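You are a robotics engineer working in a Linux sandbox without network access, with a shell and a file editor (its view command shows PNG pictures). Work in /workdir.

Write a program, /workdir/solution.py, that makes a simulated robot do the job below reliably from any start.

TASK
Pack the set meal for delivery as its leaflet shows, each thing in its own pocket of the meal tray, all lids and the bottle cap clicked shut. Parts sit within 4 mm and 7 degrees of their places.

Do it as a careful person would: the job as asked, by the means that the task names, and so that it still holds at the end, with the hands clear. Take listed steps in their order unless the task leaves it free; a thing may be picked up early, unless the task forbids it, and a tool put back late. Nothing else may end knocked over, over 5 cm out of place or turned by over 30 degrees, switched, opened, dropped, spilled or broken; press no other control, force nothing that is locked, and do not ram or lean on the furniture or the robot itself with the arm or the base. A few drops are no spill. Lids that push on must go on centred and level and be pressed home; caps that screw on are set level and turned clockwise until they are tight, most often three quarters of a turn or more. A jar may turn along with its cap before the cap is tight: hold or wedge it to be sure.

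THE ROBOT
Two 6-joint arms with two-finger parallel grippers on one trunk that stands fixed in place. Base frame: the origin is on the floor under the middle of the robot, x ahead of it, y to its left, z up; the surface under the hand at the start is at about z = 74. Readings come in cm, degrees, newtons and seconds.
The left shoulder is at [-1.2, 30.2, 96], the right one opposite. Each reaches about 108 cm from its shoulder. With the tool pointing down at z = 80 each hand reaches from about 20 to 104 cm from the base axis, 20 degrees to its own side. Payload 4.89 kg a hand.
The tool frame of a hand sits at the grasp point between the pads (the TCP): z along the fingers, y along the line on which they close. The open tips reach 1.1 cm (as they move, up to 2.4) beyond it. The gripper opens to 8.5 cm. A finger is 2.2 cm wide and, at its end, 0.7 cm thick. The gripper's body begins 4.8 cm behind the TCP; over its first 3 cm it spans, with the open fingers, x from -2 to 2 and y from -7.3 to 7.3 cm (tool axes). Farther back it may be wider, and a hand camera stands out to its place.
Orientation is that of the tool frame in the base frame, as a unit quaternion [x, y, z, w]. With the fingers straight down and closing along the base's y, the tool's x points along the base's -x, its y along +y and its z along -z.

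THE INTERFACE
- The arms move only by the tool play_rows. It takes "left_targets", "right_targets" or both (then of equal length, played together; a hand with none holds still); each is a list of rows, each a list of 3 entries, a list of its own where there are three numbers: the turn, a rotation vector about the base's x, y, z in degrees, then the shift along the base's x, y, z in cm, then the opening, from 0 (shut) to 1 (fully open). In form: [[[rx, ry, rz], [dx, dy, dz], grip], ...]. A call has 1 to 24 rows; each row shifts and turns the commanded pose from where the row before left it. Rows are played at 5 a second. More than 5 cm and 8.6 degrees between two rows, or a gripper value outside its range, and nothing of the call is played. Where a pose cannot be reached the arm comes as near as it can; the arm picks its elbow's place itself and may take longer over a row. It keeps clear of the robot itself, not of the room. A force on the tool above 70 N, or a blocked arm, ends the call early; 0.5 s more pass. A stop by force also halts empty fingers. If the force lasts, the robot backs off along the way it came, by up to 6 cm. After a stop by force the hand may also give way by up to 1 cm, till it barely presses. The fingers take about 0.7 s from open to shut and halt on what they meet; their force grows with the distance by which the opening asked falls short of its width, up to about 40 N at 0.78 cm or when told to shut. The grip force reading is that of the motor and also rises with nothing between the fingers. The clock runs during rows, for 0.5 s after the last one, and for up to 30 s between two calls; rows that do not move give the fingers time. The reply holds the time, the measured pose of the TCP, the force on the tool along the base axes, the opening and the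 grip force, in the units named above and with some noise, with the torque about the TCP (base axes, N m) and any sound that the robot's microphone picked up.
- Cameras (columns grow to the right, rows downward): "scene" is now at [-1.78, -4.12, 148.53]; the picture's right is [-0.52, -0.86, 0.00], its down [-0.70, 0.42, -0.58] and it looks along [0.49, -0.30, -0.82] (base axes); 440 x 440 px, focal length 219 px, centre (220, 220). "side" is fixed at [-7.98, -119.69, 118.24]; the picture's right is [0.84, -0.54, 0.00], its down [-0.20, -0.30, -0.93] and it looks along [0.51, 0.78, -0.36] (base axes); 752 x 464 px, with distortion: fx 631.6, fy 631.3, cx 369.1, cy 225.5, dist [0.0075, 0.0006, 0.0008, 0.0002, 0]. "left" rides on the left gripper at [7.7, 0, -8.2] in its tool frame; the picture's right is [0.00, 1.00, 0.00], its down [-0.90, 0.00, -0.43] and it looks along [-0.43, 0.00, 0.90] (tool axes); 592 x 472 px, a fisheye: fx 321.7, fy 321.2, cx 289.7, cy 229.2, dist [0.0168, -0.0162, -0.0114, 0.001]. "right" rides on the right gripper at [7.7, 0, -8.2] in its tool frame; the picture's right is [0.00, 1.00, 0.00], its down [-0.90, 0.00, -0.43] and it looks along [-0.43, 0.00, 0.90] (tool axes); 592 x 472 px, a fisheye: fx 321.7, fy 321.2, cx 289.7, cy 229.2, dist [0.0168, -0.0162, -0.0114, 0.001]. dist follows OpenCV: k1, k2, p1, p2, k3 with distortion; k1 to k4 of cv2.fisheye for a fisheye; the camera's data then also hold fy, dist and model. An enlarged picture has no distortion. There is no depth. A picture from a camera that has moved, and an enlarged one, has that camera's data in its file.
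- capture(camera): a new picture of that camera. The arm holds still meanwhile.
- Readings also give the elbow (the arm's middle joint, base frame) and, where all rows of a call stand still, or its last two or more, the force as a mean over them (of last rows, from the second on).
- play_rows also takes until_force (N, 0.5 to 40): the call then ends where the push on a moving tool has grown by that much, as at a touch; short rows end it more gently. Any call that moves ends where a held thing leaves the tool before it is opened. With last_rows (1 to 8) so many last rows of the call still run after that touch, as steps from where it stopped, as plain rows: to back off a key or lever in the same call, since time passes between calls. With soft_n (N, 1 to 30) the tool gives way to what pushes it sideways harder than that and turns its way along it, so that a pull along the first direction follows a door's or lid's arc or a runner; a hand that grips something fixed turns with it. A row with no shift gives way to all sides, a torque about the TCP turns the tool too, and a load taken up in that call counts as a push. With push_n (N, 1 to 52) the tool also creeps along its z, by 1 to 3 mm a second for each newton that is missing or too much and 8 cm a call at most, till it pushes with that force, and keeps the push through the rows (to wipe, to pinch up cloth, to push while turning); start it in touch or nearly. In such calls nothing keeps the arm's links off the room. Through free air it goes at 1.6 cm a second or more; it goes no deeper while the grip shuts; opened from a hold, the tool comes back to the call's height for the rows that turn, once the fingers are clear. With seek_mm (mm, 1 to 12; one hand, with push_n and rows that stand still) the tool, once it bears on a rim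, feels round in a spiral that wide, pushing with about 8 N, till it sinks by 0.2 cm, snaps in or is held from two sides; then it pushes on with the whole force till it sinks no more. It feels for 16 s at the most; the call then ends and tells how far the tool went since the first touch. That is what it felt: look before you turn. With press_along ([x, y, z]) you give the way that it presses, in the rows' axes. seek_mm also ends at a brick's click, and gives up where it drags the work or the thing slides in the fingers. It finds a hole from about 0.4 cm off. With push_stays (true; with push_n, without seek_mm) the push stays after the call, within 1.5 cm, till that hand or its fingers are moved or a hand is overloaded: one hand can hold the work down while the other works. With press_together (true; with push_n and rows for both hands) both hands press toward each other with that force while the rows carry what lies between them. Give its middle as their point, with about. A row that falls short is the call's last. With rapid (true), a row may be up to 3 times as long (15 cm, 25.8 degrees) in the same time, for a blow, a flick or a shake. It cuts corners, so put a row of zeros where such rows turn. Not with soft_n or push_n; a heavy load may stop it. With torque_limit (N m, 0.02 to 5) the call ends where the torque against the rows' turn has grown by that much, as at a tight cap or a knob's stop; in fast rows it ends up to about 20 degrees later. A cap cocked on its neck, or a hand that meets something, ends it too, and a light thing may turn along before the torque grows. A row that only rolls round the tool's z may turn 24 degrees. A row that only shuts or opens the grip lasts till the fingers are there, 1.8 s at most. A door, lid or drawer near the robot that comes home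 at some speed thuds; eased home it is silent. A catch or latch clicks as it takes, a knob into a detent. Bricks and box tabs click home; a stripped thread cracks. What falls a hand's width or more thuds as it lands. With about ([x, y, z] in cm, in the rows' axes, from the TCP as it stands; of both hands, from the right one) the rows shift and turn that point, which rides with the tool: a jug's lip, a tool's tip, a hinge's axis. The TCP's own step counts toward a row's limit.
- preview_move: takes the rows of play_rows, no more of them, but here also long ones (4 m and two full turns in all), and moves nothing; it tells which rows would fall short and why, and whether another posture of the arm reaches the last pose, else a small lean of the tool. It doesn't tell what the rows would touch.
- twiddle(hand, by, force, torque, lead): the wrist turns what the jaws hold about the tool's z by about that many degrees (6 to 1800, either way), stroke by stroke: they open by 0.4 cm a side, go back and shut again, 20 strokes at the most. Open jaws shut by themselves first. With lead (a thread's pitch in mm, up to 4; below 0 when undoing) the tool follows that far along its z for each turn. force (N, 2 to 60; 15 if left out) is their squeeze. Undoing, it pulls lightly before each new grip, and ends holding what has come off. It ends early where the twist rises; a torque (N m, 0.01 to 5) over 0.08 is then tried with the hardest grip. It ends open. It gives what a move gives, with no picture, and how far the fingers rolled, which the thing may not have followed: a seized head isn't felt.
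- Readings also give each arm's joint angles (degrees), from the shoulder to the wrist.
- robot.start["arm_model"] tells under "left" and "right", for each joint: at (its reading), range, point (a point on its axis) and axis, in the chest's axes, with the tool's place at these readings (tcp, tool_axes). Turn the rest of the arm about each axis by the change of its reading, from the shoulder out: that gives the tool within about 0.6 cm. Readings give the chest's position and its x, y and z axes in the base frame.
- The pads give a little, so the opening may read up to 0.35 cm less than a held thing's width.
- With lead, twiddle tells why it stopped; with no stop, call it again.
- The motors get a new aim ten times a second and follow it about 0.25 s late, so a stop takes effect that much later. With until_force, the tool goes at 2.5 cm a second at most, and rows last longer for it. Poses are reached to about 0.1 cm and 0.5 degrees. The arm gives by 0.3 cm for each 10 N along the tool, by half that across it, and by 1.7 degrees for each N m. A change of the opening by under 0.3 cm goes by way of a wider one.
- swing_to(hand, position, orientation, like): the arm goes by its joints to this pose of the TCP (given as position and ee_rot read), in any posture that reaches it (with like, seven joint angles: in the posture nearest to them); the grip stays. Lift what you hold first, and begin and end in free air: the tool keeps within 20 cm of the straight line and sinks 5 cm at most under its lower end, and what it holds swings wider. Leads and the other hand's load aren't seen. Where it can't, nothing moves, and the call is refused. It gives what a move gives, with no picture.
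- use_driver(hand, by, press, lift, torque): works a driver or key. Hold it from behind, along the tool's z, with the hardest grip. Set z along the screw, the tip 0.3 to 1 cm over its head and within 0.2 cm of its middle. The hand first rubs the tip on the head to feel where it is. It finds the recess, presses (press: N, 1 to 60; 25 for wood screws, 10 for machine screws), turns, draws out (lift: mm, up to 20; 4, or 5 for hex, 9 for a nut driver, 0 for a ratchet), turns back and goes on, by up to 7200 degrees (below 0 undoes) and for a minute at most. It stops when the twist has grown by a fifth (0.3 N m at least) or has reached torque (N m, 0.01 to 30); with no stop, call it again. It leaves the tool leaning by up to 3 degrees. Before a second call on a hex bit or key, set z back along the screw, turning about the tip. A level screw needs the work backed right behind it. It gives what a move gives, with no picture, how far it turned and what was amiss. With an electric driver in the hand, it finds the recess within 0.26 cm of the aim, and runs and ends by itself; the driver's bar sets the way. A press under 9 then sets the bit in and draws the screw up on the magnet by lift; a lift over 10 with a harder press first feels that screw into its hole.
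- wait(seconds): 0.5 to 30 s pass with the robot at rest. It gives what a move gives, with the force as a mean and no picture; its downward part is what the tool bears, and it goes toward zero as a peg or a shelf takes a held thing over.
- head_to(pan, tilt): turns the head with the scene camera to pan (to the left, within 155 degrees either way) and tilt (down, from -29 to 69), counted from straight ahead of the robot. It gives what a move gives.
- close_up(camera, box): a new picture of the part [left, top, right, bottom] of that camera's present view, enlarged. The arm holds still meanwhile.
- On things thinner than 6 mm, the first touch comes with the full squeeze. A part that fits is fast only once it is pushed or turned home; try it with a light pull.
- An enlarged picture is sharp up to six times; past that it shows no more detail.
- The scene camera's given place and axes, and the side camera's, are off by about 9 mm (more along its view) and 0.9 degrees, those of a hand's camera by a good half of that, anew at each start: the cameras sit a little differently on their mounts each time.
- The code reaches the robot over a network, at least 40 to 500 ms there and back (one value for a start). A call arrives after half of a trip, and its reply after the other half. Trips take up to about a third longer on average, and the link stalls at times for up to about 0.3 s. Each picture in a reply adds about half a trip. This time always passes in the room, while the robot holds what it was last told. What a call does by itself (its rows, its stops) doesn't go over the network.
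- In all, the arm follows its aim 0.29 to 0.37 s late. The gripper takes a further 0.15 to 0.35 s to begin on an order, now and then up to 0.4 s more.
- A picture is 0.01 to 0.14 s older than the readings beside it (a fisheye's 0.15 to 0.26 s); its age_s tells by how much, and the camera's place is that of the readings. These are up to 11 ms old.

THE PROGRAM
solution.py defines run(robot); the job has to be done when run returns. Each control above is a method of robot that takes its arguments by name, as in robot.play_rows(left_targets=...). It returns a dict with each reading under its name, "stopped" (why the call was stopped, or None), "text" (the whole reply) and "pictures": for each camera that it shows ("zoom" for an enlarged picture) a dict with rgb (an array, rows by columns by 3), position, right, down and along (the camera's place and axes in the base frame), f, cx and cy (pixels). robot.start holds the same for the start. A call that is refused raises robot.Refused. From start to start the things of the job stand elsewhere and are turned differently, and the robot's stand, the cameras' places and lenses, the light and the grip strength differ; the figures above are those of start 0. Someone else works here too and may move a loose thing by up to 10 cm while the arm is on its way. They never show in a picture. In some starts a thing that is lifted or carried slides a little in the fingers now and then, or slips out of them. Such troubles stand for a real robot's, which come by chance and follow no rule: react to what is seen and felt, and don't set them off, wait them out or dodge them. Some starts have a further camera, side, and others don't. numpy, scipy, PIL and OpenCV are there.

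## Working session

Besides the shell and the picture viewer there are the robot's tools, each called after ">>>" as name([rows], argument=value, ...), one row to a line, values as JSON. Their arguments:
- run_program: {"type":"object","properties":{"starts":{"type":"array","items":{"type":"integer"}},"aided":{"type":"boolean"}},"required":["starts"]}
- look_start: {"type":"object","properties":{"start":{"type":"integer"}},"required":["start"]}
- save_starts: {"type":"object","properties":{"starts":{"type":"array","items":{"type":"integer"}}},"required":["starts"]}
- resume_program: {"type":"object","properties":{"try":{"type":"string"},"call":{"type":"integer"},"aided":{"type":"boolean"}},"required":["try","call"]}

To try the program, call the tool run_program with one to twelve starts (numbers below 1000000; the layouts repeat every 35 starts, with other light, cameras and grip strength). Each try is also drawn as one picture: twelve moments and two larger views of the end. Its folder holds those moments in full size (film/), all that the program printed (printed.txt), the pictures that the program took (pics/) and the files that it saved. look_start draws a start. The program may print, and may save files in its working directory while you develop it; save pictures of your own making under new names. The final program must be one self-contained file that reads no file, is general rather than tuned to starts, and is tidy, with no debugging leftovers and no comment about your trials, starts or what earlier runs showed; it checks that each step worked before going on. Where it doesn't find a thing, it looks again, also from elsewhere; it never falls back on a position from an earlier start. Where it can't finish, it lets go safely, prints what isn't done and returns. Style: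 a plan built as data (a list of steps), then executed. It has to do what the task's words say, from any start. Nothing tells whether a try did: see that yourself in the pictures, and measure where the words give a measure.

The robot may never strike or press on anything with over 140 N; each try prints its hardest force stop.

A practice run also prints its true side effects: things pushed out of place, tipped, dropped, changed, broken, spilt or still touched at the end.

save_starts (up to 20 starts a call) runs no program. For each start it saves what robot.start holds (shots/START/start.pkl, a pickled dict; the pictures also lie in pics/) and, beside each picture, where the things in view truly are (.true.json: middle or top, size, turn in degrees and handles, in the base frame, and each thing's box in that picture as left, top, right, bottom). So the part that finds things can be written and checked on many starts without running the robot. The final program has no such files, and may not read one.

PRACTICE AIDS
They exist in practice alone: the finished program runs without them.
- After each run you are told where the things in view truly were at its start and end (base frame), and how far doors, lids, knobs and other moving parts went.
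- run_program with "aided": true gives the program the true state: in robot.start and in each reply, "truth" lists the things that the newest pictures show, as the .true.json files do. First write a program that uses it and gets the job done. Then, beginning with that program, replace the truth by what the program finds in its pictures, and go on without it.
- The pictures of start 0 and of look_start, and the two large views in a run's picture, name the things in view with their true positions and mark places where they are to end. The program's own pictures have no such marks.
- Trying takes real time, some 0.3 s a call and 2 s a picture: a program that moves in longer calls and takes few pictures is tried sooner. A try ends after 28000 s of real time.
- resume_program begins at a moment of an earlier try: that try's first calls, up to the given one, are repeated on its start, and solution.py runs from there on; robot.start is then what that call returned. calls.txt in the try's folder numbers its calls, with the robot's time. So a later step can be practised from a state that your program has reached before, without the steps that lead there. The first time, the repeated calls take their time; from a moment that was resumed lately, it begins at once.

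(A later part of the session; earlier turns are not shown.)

```bash
cd /workdir && cat src/c_view.py src/d_find.py
```

```text
# ---------------------------------------------------------------- pictures

TABLE_TINT = np.float32([-0.22, 0.125])  # the blue table's chroma under white light


class View:
    """A picture with its camera. `mount` corrects the stated camera pose: a shift and a turn in its own axes."""

    def __init__(self, reply, camera, tool=None, opening=FULL_OPENING, mount=np.zeros(6), cast=np.zeros(2)):
        self.picture = picture = reply["pictures"][camera]
        self.camera, self.tool, self.opening = camera, tool, opening
        self.rgb = np.asarray(picture["rgb"], np.float32)
        self.focal = np.array([picture["f"], picture.get("fy", picture["f"])])
        self.middle = np.array([picture["cx"], picture["cy"]]) - 0.5
        self.fisheye = picture["dist"] if picture.get("model") == "fisheye" else None
        u, _, v = np.linalg.svd(np.stack([picture["right"], picture["down"], picture["along"]], 1))
        self.stated_axes = u @ v
        self.remount(mount)
        self.usable = self.find_usable()
        self.rebalance(cast)

    def remount(self, mount):
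        self.place = np.asarray(self.picture["position"], float) + self.stated_axes @ mount[:3]
        self.axes = self.stated_axes @ Rotation.from_rotvec(mount[3:], degrees=True).as_matrix()

    def stretch(self, angle):
        k, s = self.fisheye, angle * angle
        return 1 + s * (k[0] + s * (k[1] + s * (k[2] + s * k[3])))

    def project(self, points):
        q = (points - self.place) @ self.axes
        if self.fisheye is None:
            scale = 1 / np.maximum(q[..., 2], 1e-3)
        else:
            radius = np.hypot(q[..., 0], q[..., 1]) + 1e-9
            angle = np.minimum(np.arctan2(radius, q[..., 2]), 1.3)
            scale = angle * self.stretch(angle) / radius
        return q[..., :2] * scale[..., None] * self.focal + self.middle

    def rays(self, pixels):
        """Unit rays through pixels, in the camera's own axes."""
        q = (pixels - self.middle) / self.focal
        if self.fisheye is None:
            return lift3(q, 1.0) / length(lift3(q, 1.0))[..., None]
        radius = length(q) + 1e-9
        angle = radius
        for _ in range(8):
            angle = radius / self.stretch(angle)
        return lift3(q * (np.sin(angle) / radius)[..., None], np.cos(angle))

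    def land(self, rays, z):
        """Where rays meet the level plane at height z."""
        way = rays @ self.axes.T
        return self.place[:2] + way[:, :2] * ((z - self.place[2]) / way[:, 2])[:, None]

    def find_usable(self):
        """The pixels that show the room, not the lens's rim or the hand's own gripper."""
        rows, cols = self.rgb.shape[:2]
        usable = np.zeros((rows, cols), np.uint8)
        usable[2:-2, 2:-2] = 1
        if self.fisheye is not None:
            v, u = np.mgrid[:rows, :cols]
            usable[np.hypot(u - self.middle[0], v - self.middle[1]) > 0.97 * self.focal[0]] = 0
        if self.tool is not None:
            for low, high in gripper_boxes(self.opening)[1:]:
                usable[self.silhouette(self.tool.carry(box_points(low - 0.05, high + 0.05, 1.0)))] = 0
        return usable

    def rebalance(self, cast):
        """Takes the camera's colour cast out, and notes how light the table is."""
        gains = np.exp([-cast[0], 0, -cast[1]]).astype(np.float32)
        self.rgb = (np.asarray(self.picture["rgb"], np.float32) + 12) * gains - 12
        rgb = self.rgb[::4, ::4][self.usable[::4, ::4] > 0]
        red, blue = chroma(rgb).T
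        bare = (blue - red > 0.14) & (red < -0.05) & (blue > 0) & (rgb[:, 1] > 50)
        self.table_light = float(np.median(rgb[bare, 1])) if bare.sum() > 100 else 160.0

    def sample(self, points, image=None):
        """What the picture (or an image made from it) shows at a 2-d array of points, and where it shows them."""
        return self.read(self.project(points).astype(np.float32), self.rgb if image is None else image)

    def read(self, pixels, image):
        values = cv2.remap(image, pixels, None, cv2.INTER_LINEAR, borderMode=cv2.BORDER_REPLICATE)
        return values, cv2.remap(self.usable, pixels, None, cv2.INTER_NEAREST) > 0

    def plane(self, grid, z):
        """The pixels of a level grid's cells, and how steeply each is seen (0 to 1)."""
        points = lift3(grid.coarse, z)
        way = self.place - points
        steep = np.clip((way[..., 2] / length(way) - 0.5) / 0.35, 0, 1)
        return grid.refine(self.project(points)), grid.refine(steep)

    def silhouette(self, points):
        mask = np.zeros(self.rgb.shape[:2], np.uint8)
        pixels = np.round(np.clip(self.project(points), -3000, 3000)).astype(np.int32)
        return cv2.fillConvexPoly(mask, cv2.convexHull(pixels), 1) > 0

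    def hide(self, kind, pose, margin):
        """Leaves out the pixels that a thing covers; of a lid that can be seen through, only its skirt."""
        covered = self.silhouette(pose.carry(kind.corners(margin)))
        if kind.see_through:
            window = outline(kind.length - 0.7, kind.width and kind.width - 0.7)[0]
            covered &= ~np.logical_and(*(self.silhouette(pose.carry(lift3(window, z))) for z in (0.0, kind.height)))
        self.usable[covered] = 0


def chroma(rgb):
    """Red over green and blue over green, as logarithms: nearly the same in light and in shade."""
    logs = np.log(np.maximum(rgb, 0) + 12.0)
    return np.stack([logs[..., 0] - logs[..., 1], logs[..., 2] - logs[..., 1]], -1)


def colour_cast(views):
    """The commonest chroma among a camera's nearly grey pixels: that of paper and walls."""
    rgb = np.vstack([cv2.blur(view.rgb, (3, 3))[::2, ::2][view.usable[::2, ::2] > 0] for view in views])
    tone = chroma(rgb[(rgb.min(1) > 120) & (rgb.max(1) < 248)])
    not_table = np.exp(10 * np.minimum(tone[:, 0] - tone[:, 1], 0.05))
    counts, *edges = np.histogram2d(*tone.T, bins=np.arange(-0.105, 0.11, 0.01), weights=not_table)
    at = np.unravel_index(ndimage.gaussian_filter(counts, 0.7).argmax(), counts.shape)
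    return np.array([edge[i] + 0.005 for edge, i in zip(edges, at)])


def redness(rgb):
    return np.clip((chroma(rgb)[..., 0] - 0.12) / 0.3, 0, 1) * (chroma(rgb)[..., 1] > -0.35) * (rgb[..., 0] > 35)


def correlate(image, kernel):
    return cv2.filter2D(image.astype(np.float32), -1, kernel.astype(np.float32), borderType=cv2.BORDER_CONSTANT)


def tamed(misfit):
    """Misfits whose squares grow only slowly beyond 1, so that stray edges count little."""
    return np.sign(misfit) * np.sqrt(np.log1p(misfit ** 2))


def peak_along(strength):
    """For each row, where it is strongest (to a fraction of a sample) and how strong; 0 if that is at an end."""
    rows, best = np.arange(len(strength)), strength.argmax(1)
    inner = np.clip(best, 1, strength.shape[1] - 2)
    before, top, after = (strength[rows, inner + k] for k in (-1, 0, 1))
    shift = np.clip(0.5 * (before - after) / np.minimum(before - 2 * top + after, -1e-6), -0.5, 0.5)
    return inner + shift, np.where(best == inner, top, 0.0)


# ---------------------------------------------------------------- the tray

@dataclass
class Tray:
    xy: np.ndarray
    yaw: float
    top: float

    def to_base(self, local):
        return local @ turn2(self.yaw).T + self.xy

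    def to_local(self, xy):
        return (xy - self.xy) @ turn2(self.yaw)

    def gap(self, xy):
        return outside(self.to_local(xy), *TRAY_SIZE)

    def hull(self, margin=0.0):
        rim = self.to_base(outline(*np.add(TRAY_SIZE, 2 * margin), step=3.0)[0])
        return np.vstack([lift3(rim, self.top), lift3(rim, TABLE)])

    def pocket(self, name):
        pocket = POCKETS[name]
        return self.to_base(np.array([pocket.x, pocket.y])), self.yaw + pocket.turn


def tray_pattern(cell):
    """Kernels that weigh the tray's red face against its pockets and surroundings, for each turn."""
    patch = Grid(np.zeros(2), 22, cell).xy
    kernels = {}
    for yaw in range(-180, 180, 4):
        local = patch @ turn2(yaw)
        edge = outside(local, *TRAY_SIZE)
        face = edge < 0
        for p in POCKETS.values():
            face &= outside((local - (p.x, p.y)) @ turn2(p.turn), p.length, p.width) > 0
        rest = ~face & (edge < 2)
        kernels[yaw] = face / face.sum() - rest / rest.sum()
    return kernels


TRAY_CELL, LEAST_TRAY_MATCH = 0.7, 0.3
TRAY_PATTERN = tray_pattern(TRAY_CELL)


def spot_tray(views, centre, half, top):
    """The tray's rough pose from the pattern of its red face, and how well that pattern matches (0 to 1)."""
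    grid = Grid(centre, half + 22, TRAY_CELL)
    rgb, seen = (np.array(part) for part in zip(*(view.sample(lift3(grid.xy, top)) for view in views)))
    evidence = ((redness(rgb) - 0.35) * seen).sum(0) / np.maximum(seen.sum(0), 1)
    best = (None, -np.inf)
    for yaw, kernel in TRAY_PATTERN.items():
        score = correlate(evidence, kernel)
        at = np.unravel_index(score.argmax(), score.shape)
        if score[at] > best[1]:
            best = (Tray(grid.xy[at].copy(), float(yaw), top), float(score[at]))
    return best


def tray_contour():
    """Points on the rims of the tray and of its pockets, with normals that point onto the red face."""
    points, normals = outline(*TRAY_SIZE, TRAY_CORNER + 0.3, 0.5)
    parts = [(points, -normals)]
    for p in POCKETS.values():
        points, normals = outline(p.length, p.width, 0.5, 0.4)
        parts.append((points @ turn2(p.turn).T + (p.x, p.y), normals @ turn2(p.turn).T))
    return *(np.vstack(part) for part in zip(*parts)), np.arange(sum(len(part[0]) for part in parts)) >= len(parts[0][0])


TRAY_POINTS, TRAY_NORMALS, ON_POCKET = tray_contour()


def tray_edges(view, tray, span):
    """Finds the tray's edges near their expected places: contour indices, rays, and how many were looked for."""
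    steps = np.linspace(-span - 0.15, span + 0.15, int((span + 0.15) / 0.02) + 1)
    away = (TRAY_NORMALS * (tray.to_local(view.place[:2]) - TRAY_POINTS)).sum(1) > 0
    index = np.flatnonzero(ON_POCKET | away)
    lines = lift3(tray.to_base(TRAY_POINTS[index, None] + TRAY_NORMALS[index, None] * steps[:, None]), tray.top)
    rgb, seen = view.sample(lines)
    seen = seen[:, steps > -0.1].all(1)
    rise = ndimage.gaussian_filter1d(rgb[..., 0] - 0.5 * rgb[..., 1], 1.5, axis=1, order=1) / 0.04
    at, strength = peak_along(rise)
    rows = np.arange(len(index))
    face = rgb[rows, np.minimum(at.astype(int) + 6, len(steps) - 1)]
    good = seen & (strength > 25) & (redness(face) > 0.3)
    points = lines[:, 0] + (lines[:, 1] - lines[:, 0]) * at[:, None]
    return index[good], view.rays(view.project(points[good])), int(seen.sum())


def tray_misfit(view, tray, index, rays):
    return ((tray.to_local(view.land(rays, tray.top)) - TRAY_POINTS[index]) * TRAY_NORMALS[index]).sum(1)


def fit_tray(views, tray, focus=None, mount=None, spans=(0.5, 0.25, 0.15)):
    """Refines the tray's pose, best near the point in focus, and the camera's mount if one is given.

    Returns the tray, the mount, the share of its edges in view that agree, and their number.
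    """
    weight = 1 / np.hypot(1, length(tray.to_base(TRAY_POINTS) - focus) / 7) if focus is not None else np.ones(len(TRAY_POINTS))
    first = np.r_[tray.xy, tray.yaw, [] if mount is None else mount]
    centre = np.r_[first[:3], np.zeros(len(first) - 3)]
    firmness = 1.0 if focus is None else np.array([6.0, 6.0, 1.2])  # so that a few stray edges cannot shift it

    def unpack(x):
        for view in views if mount is not None else ():
            view.remount(x[3:])
        return Tray(x[:2].copy(), float(x[2]), tray.top)

    def misfits(x, edges):
        guess = unpack(x)
        return np.concatenate([tray_misfit(v, guess, index, rays) for v, (index, rays, _) in zip(views, edges)])

    x = first
    for span in spans:
        edges = [tray_edges(view, unpack(x), span) for view in views]
        weights = weight[np.concatenate([index for index, _, _ in edges])]
        x = least_squares(lambda x: np.r_[weights * tamed(misfits(x, edges) / (0.2 * span)), firmness * (x - centre)], x, max_nfev=30).x
    agree = int((np.abs(misfits(x, edges)) < 0.1).sum())
    return unpack(x), x[3:], agree / max(sum(e[2] for e in edges), 1), agree


# ---------------------------------------------------------------- the things

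LEAST_MATCH, CLEAR_MATCH = 0.3, 0.56
LEAST_FIT, CLEAR_FIT = 0.16, 0.36
SLID_GAIN = 1.15  # a thing counts as slid in the fingers where that fits its picture so much better


@dataclass(eq=False)
class Thing:
    kind: Kind
    xy: np.ndarray
    yaw: float
    foot: float
    score: float = 1.0

    @property
    def pose(self):
        return Pose(lift3(self.xy, self.foot), turn3("z", self.yaw))

    @property
    def top(self):
        return self.foot + self.kind.height

    def hull(self, margin=0.0):
        return self.pose.carry(self.kind.corners(margin))

    def gap(self, xy):
        """Distance of points from its footprint."""
        return outside((xy - self.xy) @ turn2(self.yaw), self.kind.length, self.kind.width)


def colour_features(rgb, table_light):
    tone = chroma(rgb)
    light = np.log((rgb[..., 0] + rgb[..., 1] + rgb[..., 2] + 36) / (3 * table_light + 28))
    return np.concatenate([tone, light[..., None], (tone @ TABLE_TINT / (TABLE_TINT @ TABLE_TINT))[..., None]], -1)


def within(value, limits, softness):
    return np.clip(np.minimum(value - limits[0], limits[1] - value) / softness + 0.5, 0, 1)


def colour_match(features, colour):
    match = (within(length(features[..., :2]), colour.saturation, 0.07)
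             * within(features[..., 2], colour.light, 0.12) * within(features[..., 3], colour.tint, 0.25))
    if colour.hue:
        middle = np.mean(colour.hue)
        match = match * within(middle + wrap(bearing(features[..., :2]) - middle), colour.hue, 10.0)
    return match


def bare_table(view, tint=0.33):
    """The pixels that show nothing but the table: of its tint, and without outlines."""
    rgb = cv2.GaussianBlur(view.rgb, (0, 0), 1.0)
    clipped = view.picture["rgb"][..., 2] > 245
    rgb[..., 2] = np.where(clipped, np.maximum(rgb[..., 2], 1.7 * rgb[..., 1] - 0.7 * rgb[..., 0]), rgb[..., 2])
    features = colour_features(rgb, view.table_light)
    astray = length(features[..., :2] - features[..., 3:] * TABLE_TINT)
    slope = np.hypot(*np.gradient(features[..., 2]))
    return (features[..., 3] > tint) & (astray < 0.08) & (features[..., 2] > -1.0) & (slope < 0.022) & (view.usable > 0)


def bare_share(views, grid, tint):
    """For each cell, the share of the views of it that show bare table there."""
    votes = count = 0
    for view in views:
        bare, seen = view.read(view.plane(grid, TABLE)[0], bare_table(view, tint).astype(np.float32))
        votes, count = votes + bare * seen, count + seen
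    return votes / np.maximum(count, 1)


class Layer:
    """What several views agree on in one level plane: colours, and edges with their (doubled) direction."""

    def __init__(self, views, grid, z):
        colours, edges = np.zeros((grid.size, grid.size, 4), np.float32), np.zeros((grid.size, grid.size, 2), np.float32)
        weight = np.zeros((grid.size, grid.size), np.float32)
        for view in views:
            pixels, steep = view.plane(grid, z)
            rgb, seen = view.read(pixels, view.rgb)
            trust = cv2.erode(seen.astype(np.float32), np.ones((5, 5))) * steep ** 2
            if not trust.any():
                continue
            left, top, wide, high = cv2.boundingRect((trust > 0).astype(np.uint8))
            part = np.s_[top:top + high, left:left + wide]
            rgb, trust = cv2.GaussianBlur(rgb[part], (0, 0), 0.7), trust[part]
            dx, dy = (cv2.Sobel(rgb, -1, *order, scale=1 / 8) for order in ((1, 0), (0, 1)))
            xx, yy, xy = (np.einsum("ijk,ijk->ij", a, b) for a, b in ((dx, dx), (dy, dy), (dx, dy)))
            colours[part] += colour_features(rgb, view.table_light) * trust[..., None]
            edges[part] += np.stack([xx - yy, 2 * xy], -1) * (trust / (xx + yy + 80.0))[..., None]
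            weight[part] += trust
        self.grid, self.seen = grid, weight > 1e-3
        self.colours, self.edges = (total / np.maximum(weight, 1e-4)[..., None] for total in (colours, edges))

    def match(self, face, yaws):
        """For each turn, a map of how well this face fits at each cell (0 to 1)."""
        cell = self.grid.cell
        patch = Grid(np.zeros(2), np.hypot(face.length, face.width) / 2 + 1.6, cell).xy
        coloured = colour_match(self.colours, face.colour) * self.seen
        narrow = face.width or face.length
        for yaw in yaws:
            edge = outside(patch @ turn2(yaw), face.length, face.width)
            slope = np.stack(np.gradient(edge)[::-1], -1)
            line = np.exp(-(edge / (0.8 * cell)) ** 2)
            double = heading(2 * bearing(slope)) * (line / line.sum())[..., None]
            core, halo = edge < -0.15 * narrow, (edge > min(0.5, 0.2 * narrow)) & (edge < min(1.5, 0.6 * narrow))
            crisp = sum(correlate(self.edges[..., k], double[..., k]) for k in (0, 1))
            blob = correlate(coloured, core / core.sum() - face.apart * halo / halo.sum())
            yield np.maximum(crisp, 0) ** face.crisp * np.maximum(blob, 0) ** (1 - face.crisp)


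def spot_things(views, kinds, grid, foot, allowed=True):
    """The likeliest places of things of these kinds that stand at height `foot`, best first."""
    layers = {z: Layer(views, grid, foot + z) for z in {face.z for kind in kinds for face in kind.faces}}
    bare = np.minimum(4 * bare_share(views, grid, 0.4), 1)
    found = []
    for kind in kinds:
        yaws = np.arange(0, 180, min(8.0, 60 / kind.length) if kind.width else 180)
        best, turns = np.zeros((2, grid.size, grid.size))
        for yaw, *scores in zip(yaws, *(layers[face.z].match(face, yaws) for face in kind.faces)):
            score = np.prod(scores, 0) ** (1 / len(scores)) * allowed
            turns[score > best] = yaw
            best = np.maximum(best, score)
        for _ in range(kind.count + 7):
            at = np.unravel_index(best.argmax(), best.shape)
            thing = Thing(kind, grid.xy[at].copy(), float(turns[at]), foot, float(best[at]))
            gap = thing.gap(grid.xy)
            best[gap < 1.0] = 0
            if foot == TABLE:
                thing.score *= min(0.3 + 1.4 * bare[(gap > 1.0) & (gap < 2.5)].mean(), 1)
            found.append(thing)
    return sorted(found, key=lambda thing: -thing.score)


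def choose_apart(candidates, wanted, standing, least):
    """The best candidates that make up the wanted kinds without overlapping each other or what is known to stand."""
    chosen, wanted = [], list(wanted)
    for thing in candidates:
        clear = all(other.gap(thing.hull(-0.3)[:, :2]).min() > 0 and thing.gap(other.xy) > 0 for other in standing + chosen)
        if thing.kind in wanted and thing.score > least and clear:
            wanted.remove(thing.kind)
            chosen.append(thing)
    return chosen


class Trace:
    """A thing's rings as one view should show them: their points, pixels, outward normals in the picture, and shading."""

    def __init__(self, view, kind, pose):
        eye, parts = pose.inverse().carry(view.place), []
        for ring in kind.rings:
            points, normals = outline(ring.length, ring.width, ring.corner + 0.1, 0.15)
            if ring.bulge:
                fan = heading(np.arange(3, 360, 6))
                points, normals = np.vstack([points, np.sign(fan) * (ring.length / 2, ring.width / 2)]), np.vstack([normals, fan])
            points, normals = lift3(points, ring.z), lift3(normals, 0.0)
            facing = (normals * (eye - points)).sum(1) / length(eye - points)
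            keep = {"all": facing < 2, "far": facing < 0.05 * ring.bulge, "near": facing > 0.12}[ring.side]
            outward = np.cross(np.cross((0, 0, 1), normals), eye - points)
            points = points + ring.bulge * outward / length(outward)[:, None]
            parts.append((points[keep], normals[keep], np.full(keep.sum(), ring.inside)))
        points, normals, shading = (np.concatenate(part) for part in zip(*parts))
        pixels = view.project(pose.carry(points))
        along = view.project(pose.carry(points + 0.01 * np.cross((0, 0, 1), normals))) - pixels
        across = along[:, ::-1] * (1, -1) / length(along)[:, None]
        across *= np.sign(((view.project(pose.carry(points + 0.01 * normals)) - pixels) * across).sum(1))[:, None]
        seen = view.read(pixels[None].astype(np.float32), view.rgb)[1][0]
        self.view, self.points, self.pixels, self.across, self.shading = view, points[seen], pixels[seen], across[seen], shading[seen]

    def offsets(self, pose):
        """How many pixels outward each point would lie with the thing in another pose."""
        return ((self.view.project(pose.carry(self.points)) - self.pixels) * self.across).sum(1)

    def strength(self, steps):
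        """How clear an edge of the right shading is (0 to 1), at these pixel steps along each normal."""
        lines = self.pixels[:, None] + self.across[:, None] * steps[:, None]
        along = self.across[:, None, ::-1] * (1, -1)
        rgb = sum(self.view.read((lines + k * along).astype(np.float32), self.view.rgb)[0] for k in (-1.5, 0, 1.5)) / 3
        slope = ndimage.gaussian_filter1d(np.sqrt(rgb + 10), 1.6, axis=1, order=1) / (steps[1] - steps[0])
        outward = slope.sum(-1) / 3 ** 0.5
        strength = np.choose(self.shading[:, None], [length(slope), -outward, outward]).clip(0)
        return strength / (strength + 0.55)


def moved(pose, twist, pivot):
    """The pose shifted by twist[:3] and turned by twist[3:] about a point."""
    turn = Rotation.from_rotvec(twist[3:], degrees=True).as_matrix()
    return Pose(turn @ (pose.place - pivot) + pivot + twist[:3], turn @ pose.axes)


def side_weights(across):
    """One row for each side of an outline that is in view: weights that average over its points."""
    side = np.round(bearing(across) / 90).astype(int) % 4 == np.arange(4)[:, None]
    side = side[side.sum(1) > 3]
    return side / side.sum(1, keepdims=True)


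def fit_thing(views, kind, pose, freedoms, pivot=None, scopes=(1.0, 0.25)):
    """Lays a thing's rings onto the pictures' edges. Each freedom is the largest twist it may have been moved by.

    Returns its pose and how well the rings then lie on clear edges on all sides (0 to 1).
    """
    freedoms, pivot = np.array(freedoms, float), pose.place if pivot is None else pivot
    amounts = np.zeros(len(freedoms))
    for scope in scopes + (0.0, 0.0):
        guess = moved(pose, amounts @ freedoms, pivot)
        traces = [trace for trace in (Trace(view, kind, guess) for view in views) if len(trace.pixels) > 12]
        if not traces:
            return pose, 0.0
        nudged = [moved(guess, 0.01 * twist, pivot) for twist in freedoms]
        effect = 100 * np.hstack([[trace.offsets(other) for other in nudged] for trace in traces]).T
        reach, sides = np.abs(effect).max(0) * scope, side_weights(np.vstack([trace.across for trace in traces]))
        steps = np.arange(-np.ceil(reach.sum()) - 4.5, np.ceil(reach.sum()) + 4.6, 0.5)
        strength = np.vstack([trace.strength(steps) for trace in traces])
        if scope:
            axes = [np.linspace(-scope, scope, 2 * int(min(np.ceil(r / 1.2), 20)) + 1) for r in reach]
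            trials = np.stack(np.meshgrid(*axes), -1).reshape(-1, len(axes))
            some = np.searchsorted(np.cumsum(sides.mean(0)), np.arange(0.005, 1, 0.01))
            at = np.round((trials @ effect[some].T - steps[0]) * 2).astype(int)
            fits = strength[some, at].mean(1) - 0.01 * ((amounts + trials) ** 2).sum(1)
            amounts = amounts + trials[fits.argmax()]
        else:
            at, clear = peak_along(strength[:, 5:-5])
            offsets = steps[5] + at / 2
            change = least_squares(lambda d: np.r_[clear * tamed((effect @ d - offsets) / 0.5), 0.5 * (amounts + d)],
                                   np.zeros(len(amounts))).x
            amounts = amounts + change
    shares = sides @ (clear * np.exp(-(effect @ change - offsets) ** 2))
    return moved(pose, amounts @ freedoms, pivot), float(np.exp(np.log(shares + 0.01).mean()))


def fit_standing(view, thing, shift, turn):
    """The thing as this view shows it, if it stands within `shift` and `turn` of where it is believed to be."""
    kind = thing.kind
    if TABLE < thing.foot < TABLE + TRAY_TOP:
        kind = replace(kind, rings=[ring for ring in kind.rings if ring.z > kind.sink])
    step = min(shift, 1.0)
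    freedoms = [(step, 0, 0, 0, 0, 0), (0, step, 0, 0, 0, 0)] + [(0, 0, 0, 0, 0, turn)] * bool(kind.width)
    starts = Grid(np.zeros(2), shift - step, 1.6).xy.reshape(-1, 2) @ turn2(thing.yaw).T
    pose, score = max((fit_thing([view], kind, thing.pose.shifted(lift3(start, 0.0)), freedoms) for start in starts),
                      key=lambda fit: fit[1])
    return replace(thing, xy=pose.place[:2], yaw=float(bearing(pose.axes[:2, 0])), score=score)


def fills_its_place(view, thing):
    """Whether the picture hides the table all along a thing, as it does unless the thing has been moved."""
    kind = thing.kind
    axis = np.outer(np.linspace(-0.46, 0.46, 24), (kind.faces[0].length, 0))
    bare, seen = view.sample(thing.pose.carry(lift3(axis, kind.faces[0].z))[None], bare_table(view).astype(np.float32))
    return kind.see_through or (thing.score > CLEAR_FIT and (bare * seen).sum() < 1.5)


def fit_held(view, kind, pose):
    """The pose of a thing in the fingers, and its fit. It may have slid or tipped a little between the pads."""
    across, none = view.tool.axes[:, 1], np.zeros(3)
    pivot = view.tool.carry(np.array([0, 0, tip_reach(view.opening) - 0.6]))
    ahead, down = np.r_[np.cross(across, (0, 0, 1)), none], np.array([0, 0, -1.0, 0, 0, 0])
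    aside, tip = np.r_[across, none], np.r_[none, across]
    turn = [(0, 0, 0, 0, 0, 2.0)] * bool(kind.width)
    firm, score = fit_thing([view], kind, pose, [0.4 * ahead, 0.3 * aside] + turn)

    def likeliest(starts, freedoms):
        fits = [fit_thing([view], kind, start, freedoms, pivot, scopes=(1.0,)) for start in starts]
        return max(fits, key=lambda fit: fit[1] - 0.04 * length(fit[0].place - pose.place)
                   - 0.6 * length(fit[0].axes[:, 2] - pose.axes[:, 2]))[0]

    angles = range(-6, 7, 2) if kind.length > 7 else [0]
    twists = [drop * down + shift * ahead for drop in (-0.7, 0, 0.7, 1.4) for shift in (-0.8, 0, 0.8)]
    slid = likeliest([moved(pose, twist, pivot) for twist in twists + [angle * tip for angle in angles]],
                     [0.5 * ahead, 0.4 * down, 0.25 * aside])
    slid = likeliest([moved(slid, angle / 2 * tip, pivot) for angle in angles], [0.4 * ahead, 0.3 * down] + turn)
    slid, better = fit_thing([view], kind, slid, [0.5 * ahead, 0.3 * aside, 0.5 * down, 1.5 * tip] + turn, pivot, scopes=())
    tag_held(view, kind, pose, firm, score, slid, better)  #dbg
    tips = view.tool.carry(np.array([(side, 0, tip_reach(view.opening)) for side in (-1.1, 1.1)]))
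    still_held = slid.inverse().carry(tips)[:, 2].min() < kind.widest[1] - 0.15
    return (slid, better) if still_held and better > SLID_GAIN * score + 0.02 else (firm, score)
```

```bash
cd /workdir && cat src/d_find2.py src/e_arm.py src/f_room.py
```

```text
# ---------------------------------------------------------------- things that have fallen

FALL_RADIUS = 13.0
LEAST_SURENESS = 0.6
ON_ITS_SIDE = turn3("x", 90)


class Block:
    """Layers one above another: what several views agree on in the space over a part of the table."""
    RISE = 0.3

    def __init__(self, views, centre, half):
        self.grid = Grid(centre, half, 0.25)
        layers = [Layer(views, self.grid, TABLE + self.RISE * k) for k in range(42)]
        self.edges = np.array([cv2.GaussianBlur(layer.edges, (0, 0), 0.7) for layer in layers])
        self.colours, self.seen = np.array([layer.colours for layer in layers]), np.array([layer.seen for layer in layers])

    def index(self, poses, points):
        points = poses.place[:, None] + points @ poses.axes.swapaxes(1, 2)
        levels = np.round((points[..., 2] - TABLE) / self.RISE).astype(int)
        return np.clip(levels, 0, len(self.seen) - 1), *self.grid.index(points[..., :2])

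    def matcher(self, kind, lying):
        """A function that tells how well a thing's faces, or its sides, fit in each of many poses (0 to 1)."""
        parts = []
        for face in kind.sides if lying else kind.faces:
            def own(flat, face=face):
                return lift3(flat, kind.width / 2) @ ON_ITS_SIDE + (0, 0, face.z) if lying else lift3(flat, face.z)

            rim, normals = outline(face.length, face.width, step=(face.length + face.width) / 14)
            margin = 0.25 * (face.width or face.length)
            coloured = colour_match(self.colours, face.colour) * self.seen
            parts.append((face, coloured, own(rim), own(rim + normals) - own(rim),
                          own(0.6 * rim[::2]), own((rim + margin * normals)[1::2])))

        def match(poses):
            score = 1.0
            for face, coloured, rim, normals, core, halo in parts:
                double = heading(2 * bearing(normals @ poses.axes.swapaxes(1, 2)))
                crisp = np.maximum((self.edges[self.index(poses, rim)] * double).sum(2).mean(1), 0)
                blob = coloured[self.index(poses, core)].mean(1) - 0.5 * face.apart * coloured[self.index(poses, halo)].mean(1)
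                score *= crisp if kind.see_through else crisp ** face.crisp * np.maximum(blob, 0.03) ** (1 - face.crisp)
            return score ** (1 / len(parts))
        return match


def vacant(kind, poses, known):
    """For each pose, whether a thing could be there without being inside another, or being one that is known."""
    middle = poses.place + poses.axes[..., 2] * kind.height / 2
    free = (poses.place[..., 2, None] + poses.axes[..., 2, :] @ kind.corners()[::2].T).min(-1) > TABLE - 0.6
    for thing in known:
        free &= (thing.gap(middle[..., :2]) > -0.4) | (middle[..., 2] > thing.top - 0.5)
        if thing.kind is kind:
            free &= length(poses.place - thing.pose.place) > 1.5
    return free


def guess_poses(block, kind, lying, known):
    """The likeliest poses of a thing that may lean any way and rest at any height, with their matches, best first."""
    random, match = np.random.default_rng(0), block.matcher(kind, lying)
    rest, middle = ON_ITS_SIDE if lying else np.eye(3), np.array([0, 0, kind.height / 2 if lying else kind.faces[0].z])
    lowest = TABLE + ((kind.width or kind.length) / 2 if lying else middle[2]) - 0.3
    tipping = np.degrees(np.arcsin(np.minimum(4.5 / np.array([kind.width or kind.length, kind.length]), 0.7)))
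    low = np.r_[block.grid.centre - FALL_RADIUS, lowest, -180, -tipping[::-1]]
    high = np.r_[block.grid.centre + FALL_RADIUS, lowest + 5.5, 180, tipping[::-1]]

    def poses_of(x):
        axes = Rotation.from_euler("ZYX", x[:, 3:], degrees=True).as_matrix() @ rest
        return Pose(x[:, :3] - axes @ middle, axes)

    def scores_of(x):
        poses = poses_of(x)
        return match(poses) * vacant(kind, poses, known)

    def best_of(x):
        x = np.clip(x, low, high)
        return x[np.arange(len(x)), scores_of(x.reshape(-1, 6)).reshape(len(x), -1).argmax(1)]

    guesses = np.vstack([best_of(random.uniform(low, high, (20, 1500, 6))) for _ in range(20)])
    for spread in np.geomspace(1.0, 0.12, 10):
        jitter = random.normal(size=(len(guesses), 60, 6)) * spread * np.r_[0.8, 0.8, 0.8, 60 / kind.length, tipping[::-1] / 3]
        jitter[:, 0] = 0
        guesses = best_of(guesses[:, None] + jitter)
    scores, found = scores_of(guesses), []
    for _ in range(12):
        best = scores.argmax()
        found.append((poses_of(guesses)[best], scores[best]))
        scores[length(guesses[:, :3] - guesses[best, :3]) < 0.7] = -1
    return found


def find_fallen(views, kind, centre, known):
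    """The likeliest pose of a thing that has fallen about this place, and how sure that is (1 for a clear sight)."""
    block, fits = Block(views, centre, FALL_RADIUS + kind.length / 2), []
    known = [thing for thing in known if thing.gap(centre) < 1.5 * FALL_RADIUS]
    for pose, match in guess_poses(block, kind, False, known):
        pivot = pose.carry(np.array([0, 0, kind.faces[0].z]))
        shifts, turns = 0.4 * np.eye(6)[:3], np.hstack([np.zeros((3, 3)), pose.axes.T])[:3 if kind.width else 2]
        pose, _ = fit_thing(views, kind, pose, shifts, pivot, scopes=(1.0,))
        for _ in range(2):
            pose, fit = fit_thing(views, kind, pose, np.vstack([shifts, 5 * turns]), pivot, scopes=())
        if vacant(kind, pose, known):
            fits.append((fit * match, fit, pose))
    _, fit, pose = max(fits, key=lambda fit: fit[0], default=(0, 0, None))
    lying, match = guess_poses(block, kind, True, known)[0] if kind.sides else (None, 0)
    tag_fallen(kind, len(views), centre, known, sorted(fits, key=lambda f: -f[0]), lying, match)  #dbg
    return (lying, match / CLEAR_MATCH) if match / CLEAR_MATCH > fit / CLEAR_FIT < 1 else (pose, fit / CLEAR_FIT)


# ---------------------------------------------------------------- the arms

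ROW_SHIFT, ROW_TURN, MOST_ROWS = 4.4, 8.0, 24
STILL = (np.zeros(3), np.zeros(3))


@dataclass
class Load:
    """A thing in the hand: its pose in the tool frame, and its width between the pads."""
    kind: Kind
    pose: Pose
    span: float


class Link:
    """The robot, its newest readings and the clicks heard so far."""

    def __init__(self, robot):
        self.robot, self.reading, self.clicks = robot, robot.start, 0

    def call(self, control, **arguments):
        try:
            self.reading = getattr(self.robot, control)(**arguments)
        except self.robot.Refused as refusal:
            raise Trouble(f"{control} was refused: {refusal}") from refusal
        self.clicks += any(word in str(self.reading.get("heard")) for word in ("snap", "click"))
        odd(self.reading, arguments)  #dbg
        return self.reading


class Arm:
    """One arm: what it can reach, and its moves."""

    def __init__(self, link, hand):
        self.link, self.hand = link, hand
        self.mount, self.cast, self.calibrated = np.zeros(6), np.zeros(2), False
        self.bias = np.zeros(3)  # added to its readings, so that both arms agree on where things are
        self.opening, self.load = FULL_OPENING, None
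        self.course = np.zeros(2)  # the way it last went over the table, as a vector no longer than 1
        start = link.robot.start
        self.first_view = View(start, hand, self.pose)
        model = start["arm_model"][hand]
        points, axes = np.array(model["point"]) + start["chest position"], np.array(model["axis"])
        across = axes[1]
        self.base = lift3(points[0, :2], points[1, 2])
        self.upper, self.fore = (length(np.cross(points[b] - points[a], across)) for a, b in ((1, 3), (3, 4)))
        self.wrist_step = abs((points[6] - points[5]) @ axes[5])
        self.tool_length = abs((np.add(model["tcp"], start["chest position"]) - points[5]) @ axes[6])
        self.offset = (points[5] - self.base) @ across

    @property
    def pose(self):
        reading = self.link.reading
        return Pose(self.bias + reading[self.hand + "_position"],
                    Rotation.from_quat(reading[self.hand + "_ee_rot"]).as_matrix())

    @property
    def width(self):
        return self.link.reading[self.hand + "_opening"]

    @property
    def force(self):
        reading = self.link.reading
        return np.array(reading.get(self.hand + "_mean force", reading[self.hand + "_wrist_force"]), float)

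    def posture(self, pose):
        """For tool poses: the room left to the ends of reach, the last and first joints' angles, and the joints' places."""
        along, ahead_axis = pose.axes[..., 2], pose.axes[..., 0]
        wrist = pose.place - self.tool_length * along
        radius = np.maximum(length(wrist[..., :2] - self.base[:2]), abs(self.offset) + 0.01)
        swing = bearing(wrist - self.base) - np.degrees(np.arcsin(self.offset / radius))
        out, across = lift3(heading(swing), 0.0), lift3(heading(swing + 90), 0.0)
        step = np.cross(along, across)
        step /= length(step)[..., None]
        bend = wrist - self.wrist_step * step
        ahead, up = ((bend - self.base) * out).sum(-1), bend[..., 2] - self.base[2]
        span = np.hypot(ahead, up)
        spare = np.minimum(self.upper + self.fore - 0.3 - span, np.minimum(span - 17.0, ahead - 6.0))
        roll = np.degrees(np.arctan2((np.cross(ahead_axis, step) * along).sum(-1), -(step * ahead_axis).sum(-1)))
        rise = np.arctan2(up, ahead) + np.arccos(
            np.clip((self.upper ** 2 + span ** 2 - self.fore ** 2) / (2 * self.upper * span), -1, 1))
        elbow = self.base + self.upper * (out * np.cos(rise)[..., None] + np.multiply.outer(np.sin(rise), (0, 0, 1)))
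        return spare, roll, swing, np.stack([elbow, bend - self.offset * across, bend, wrist], -2)

    def body(self, poses, opening, load):
        """The hand, the load and the arm at these tool poses, as points with their radii."""
        points, radii = hand_shape(round(opening, 1))
        if load:
            corners = load.pose.carry(load.kind.corners())
            points, radii = np.vstack([points, corners]), np.r_[radii, np.zeros(len(corners))]
        points = poses.place[..., None, :] + points @ poses.axes.swapaxes(-1, -2)
        return np.concatenate([points, ARM_BLEND @ self.posture(poses)[3]], -2), np.r_[radii, np.full(len(ARM_BLEND), 6.0)]

    def reaches(self, pose):
        spare, roll = self.posture(pose)[:2]
        return bool(spare > 0 and abs(roll) < 172)

    def within_reach(self, pose):
        """The pose, drawn toward the middle of the arm's range as far as it takes to reach it."""
        offset = lift3(pose.place[..., :2] - self.base[:2], 0.0)
        way = offset * (np.sign(58.0 - length(offset)) / length(offset))[..., None]
        for _ in range(20):
            spare = self.posture(pose)[0]
            if np.all(spare > 0):
                break
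            pose = pose.shifted(way * np.where(spare > 0, 0, np.minimum(0.1 - spare, 4.0))[..., None])
        return pose

    def polar(self, pose):
        """Radius and bearing from the arm's base, the yaw that does not wind the wrist past its stop, and the lean."""
        offset, swing = pose.place[:2] - self.base[:2], self.posture(pose)[2]
        return np.array([length(offset), bearing(offset), swing + wrap(pose.yaw - swing), pose.lean])

    def strides(self, goal, stride):
        """How many rows the way to a pose takes."""
        a, b = self.polar(self.pose), self.polar(goal)
        way = np.hypot(max(a[0], b[0]) * np.radians(b[1] - a[1]), b[0] - a[0])
        return int(np.ceil(max(way / stride, length(b[2:] - a[2:]) / 7.5, 1)))

    def arcs(self, goal, stride, bends):
        """Level ways to a pose round the arm's base, one for each (bow, swerve) by which it is bent aside."""
        start, share = self.pose, np.linspace(0, 1, self.strides(goal, stride) + 1)
        radius, angle, yaw, lean = np.linspace(self.polar(start), self.polar(goal), len(share)).T
        aside = np.multiply.outer(bends @ np.sin(np.pi * np.outer((1, 2), share)),
                                  heading(bearing(goal.place - start.place) + 90))
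        offset = radius[:, None] * heading(angle) + aside
        return Pose.of(lift3(self.base[:2] + offset, goal.place[2]), yaw + bearing(offset) - angle, lean)

    def rows_through(self, poses, stride=ROW_SHIFT):
        rows, last = [], self.pose
        for pose in poses:
            shift = pose.place - last.place
            turn = Rotation.from_matrix(pose.axes @ last.axes.T).as_rotvec(degrees=True)
            count = int(np.ceil(max(length(shift) / stride, length(turn) / ROW_TURN, 1)))
            rows += [(turn / count, shift / count)] * count
            last = pose
        return rows

    def play(self, rows, **options):
        """Plays (turn, shift) rows with the present grip; returns why they were cut short, or None."""
        grip = min(self.opening / FULL_OPENING, 1.0)
        rows = [[np.round(turn, 4).tolist(), np.round(shift, 4).tolist(), grip] for turn, shift in rows]
        for first in range(0, len(rows), MOST_ROWS):
            before = self.pose.place[:2]
            reply = self.link.call("play_rows", **{self.hand + "_targets": rows[first:first + MOST_ROWS]}, **options)
            shift = self.pose.place[:2] - before
            self.course = shift / max(length(shift), 5.0)
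            if self.load and (self.width < self.load.span - 0.6 or "left the tool" in str(reply["stopped"])):
                name, self.load = self.load.kind.name, None
                raise Trouble(f"the {name} slipped out of the fingers")
            if reply["stopped"]:
                return reply["stopped"]
        return None

    def follow(self, poses, stride=ROW_SHIFT, rest=1):
        """Moves through free air and comes to rest."""
        stopped = self.play(self.rows_through(poses, stride) + [STILL] * rest)
        if stopped or length(self.pose.place - poses[-1].place) > 1.5:
            raise Trouble(f"the {self.hand} arm did not get through ({stopped})")

    def settle(self, goal, tolerance):
        """Moves straight to a pose nearby, and again until the joints' coarse steps leave it within the tolerance."""
        for _ in range(5):
            pose = self.pose
            turned = np.abs(Rotation.from_matrix(goal.axes @ pose.axes.T).as_rotvec(degrees=True)).max() > 0.32
            if not turned and (np.abs(goal.place - pose.place) < (tolerance, tolerance, 0.11)).all():
                return
            self.follow([goal if turned else Pose(goal.place, pose.axes)], 2.0, 0)

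    def feel(self, goal, force, stride):
        """Goes straight to a pose, or until something pushes back; says whether it did."""
        return bool(self.play(self.rows_through([goal], stride), until_force=force))

    def lower(self, z, force, stride):
        return self.feel(self.pose.at_height(z), force, stride)

    def set_opening(self, opening):
        self.opening = opening
        self.play([STILL])

    def look(self):
        reply = self.link.robot.capture(camera=self.hand)
        picture = reply["pictures"][self.hand]
        picture["position"] = self.bias + picture["position"]
        keep(self, reply)  #dbg
        return View(reply, self.hand, self.pose, self.width, self.mount, self.cast)


# ---------------------------------------------------------------- the table and what stands on it

WORK_RADIUS = 60.0  # the meal's things are looked for within this distance of the tray
ROLLING_RANGE = 36.0  # how far a fallen thing may get
TALLEST = 26.0  # what cannot be seen through is taken to be this tall
PASS_ASIDE, PASS_ABOVE = 2.3, 1.2  # the gaps kept on the way


def convex_depth(cells):
    """Signed distance, in cells, from the border of their convex hull; positive inside."""
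    hull = np.zeros(cells.shape, np.uint8)
    cv2.fillConvexPoly(hull, cv2.convexHull(np.argwhere(cells)[:, ::-1].astype(np.int32)), 1)
    return ndimage.distance_transform_edt(hull) - ndimage.distance_transform_edt(1 - hull)


class Room:
    """The tray, the meal's things, the table's outline, and the heights of all that does not belong to the meal."""

    def __init__(self, tray):
        self.tray, self.loose, self.done, self.ignored = tray, [], [], []
        self.grid = Grid(tray.xy.copy(), 76.0, 1.0)
        self.depth = -tray.gap(self.grid.xy)
        self.set_heights(np.where(self.depth > -4, 0.0, TALLEST))

    def seat(self, step):
        """The thing of this step as it sits when packed."""
        kind, foot = KINDS[step.kind], TABLE + POCKET_FLOOR
        if step.onto:
            foot += KINDS[step.onto].height - kind.sink
        return Thing(kind, *self.tray.pocket(step.onto or step.kind), foot)

    def steps_for(self, kind):
        """The steps still to do with things of this kind, those that can be done now first."""
        steps = [step for step in PLAN if step.kind == kind.name and step not in self.done]
        return sorted(steps, key=lambda step: bool(step.onto) and Step(step.onto) not in self.done)

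    @property
    def packed(self):
        return [self.seat(step) for step in self.done]

    def without(self, thing):
        """The same room, less whatever stands just where this thing does."""
        room = copy(self)
        room.ignored = self.ignored + [thing.xy]
        return room

    def set_heights(self, heights):
        """Specks among the heights may be shadows: they are passed over on the way, but forbid no grasp."""
        self.heights = heights
        heights = heights * (ndimage.binary_dilation(heights > 3, iterations=2) | ndimage.binary_opening(heights, np.ones((4, 4))))
        solid = (np.arange(TALLEST + 14)[:, None, None] <= heights) & (heights > 0)
        self.distances = ndimage.distance_transform_edt(~solid) - ndimage.distance_transform_edt(solid) + solid - 0.5

    def trace_table(self, views):
        """Finds how far inside the table's edge each cell lies."""
        bare = ndimage.binary_opening(bare_share(views, self.grid, 0.45) > 0.3, np.ones((2, 2)))
        labels, _ = ndimage.label(ndimage.binary_dilation(bare, iterations=2))
        table = bare & np.isin(labels, labels[bare & (self.tray.gap(self.grid.xy) < 8)])
        for thing in [self.tray] + self.loose:
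            table |= thing.gap(self.grid.xy) < 0
        self.depth = convex_depth(table)

    def carve(self, views, bases):
        """Space is free where a view looks through it at the bare table, the tray or one of the meal's things."""
        free = np.zeros((int(TALLEST), self.grid.size, self.grid.size), bool)
        for view in views:
            clear = bare_table(view)
            for thing in [self.tray] + self.loose + self.packed:
                clear |= view.silhouette(thing.hull(1.0))
            clear = cv2.erode(clear.astype(np.uint8), np.ones((5, 5)))
            for z, level in enumerate(free, 1):
                values, seen = view.read(view.plane(self.grid, TABLE + z)[0], clear)
                level |= seen & (values > 0)
        heights = np.cumprod(~free, 0).sum(0) * (self.depth > 3)
        near = self.depth > -12
        for base in bases:
            near |= length(self.grid.xy - base[:2]) < 50
        self.set_heights(np.where(convex_depth(near) > 0, heights, TALLEST))

    def strays(self, views, kind, centre):
        """The places about a point where one of a thing's colours shows on what was free table, the likeliest first."""
        grid = Grid(centre, ROLLING_RANGE, 0.5)
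        for view, thing in product(views, self.solids):
            view.usable[view.silhouette(thing.hull(0.5))] = 0
        layer = Layer(views, grid, TABLE + 1.2)
        free = ((self.heights == 0) & (self.depth > 3))[self.grid.index(grid.xy)] & layer.seen
        match = np.max([colour_match(layer.colours, face.colour) for face in kind.sides[:1] or kind.faces], 0) * free
        match = ndimage.gaussian_filter(match, 0.25 * (kind.width or kind.length) / grid.cell)
        peaks = (match == ndimage.maximum_filter(match, 31)) & (match > 0.3)
        return list(grid.xy[peaks][np.argsort(-match[peaks])])

    @property
    def solids(self):
        return [thing for thing in [self.tray] + self.loose + self.packed
                if all(length(thing.xy - xy) > 0.01 for xy in self.ignored)]

    def distance(self, points):
        """How far points are from everything but the table's top."""
        cells = np.moveaxis((points - lift3(self.grid.xy[0, 0], TABLE))[..., ::-1], -1, 0)
        distance = ndimage.map_coordinates(self.distances, cells, order=1, mode="nearest")
        for thing in self.solids:
            aside, above = thing.gap(points[..., :2]), points[..., 2] - thing.top
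            distance = np.minimum(distance, np.where((aside > 0) & (above > 0), np.hypot(aside, above), np.maximum(aside, above)))
        return distance

    def clearance(self, arm, poses, opening, load=None):
        """For each tool pose, the least gap left by the hand, the arm and the load."""
        points, radii = arm.body(poses, opening, load)
        over_table = points[..., 2] - TABLE + np.where(radii > 0, 0.0, 1.0)
        return (np.minimum(self.distance(points), over_table) - radii).min(-1)

    def passing_heights(self, arm, poses):
        """For each tool pose, the least height at which the hand, the arm and the load pass over everything."""
        points, radii = arm.body(poses, max(arm.opening, arm.width), arm.load)
        skyline, rise = TABLE + self.heights.astype(np.float32), -np.inf
        for thing in self.solids:
            skyline = np.maximum(skyline, (thing.gap(self.grid.xy) < 0.4) * np.float32(thing.top))
        for radius in np.unique(radii):
            reach, part = radius + PASS_ASIDE, points[..., radii == radius, :]
            widened = cv2.dilate(skyline, (length(Grid(np.zeros(2), reach, 1.0).xy) <= reach).astype(np.uint8))
            rise = np.maximum(rise, (widened[self.grid.index(part[..., :2])] + radius - part[..., 2]).max(-1))
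        return poses.place[..., 2] + rise + PASS_ABOVE
```

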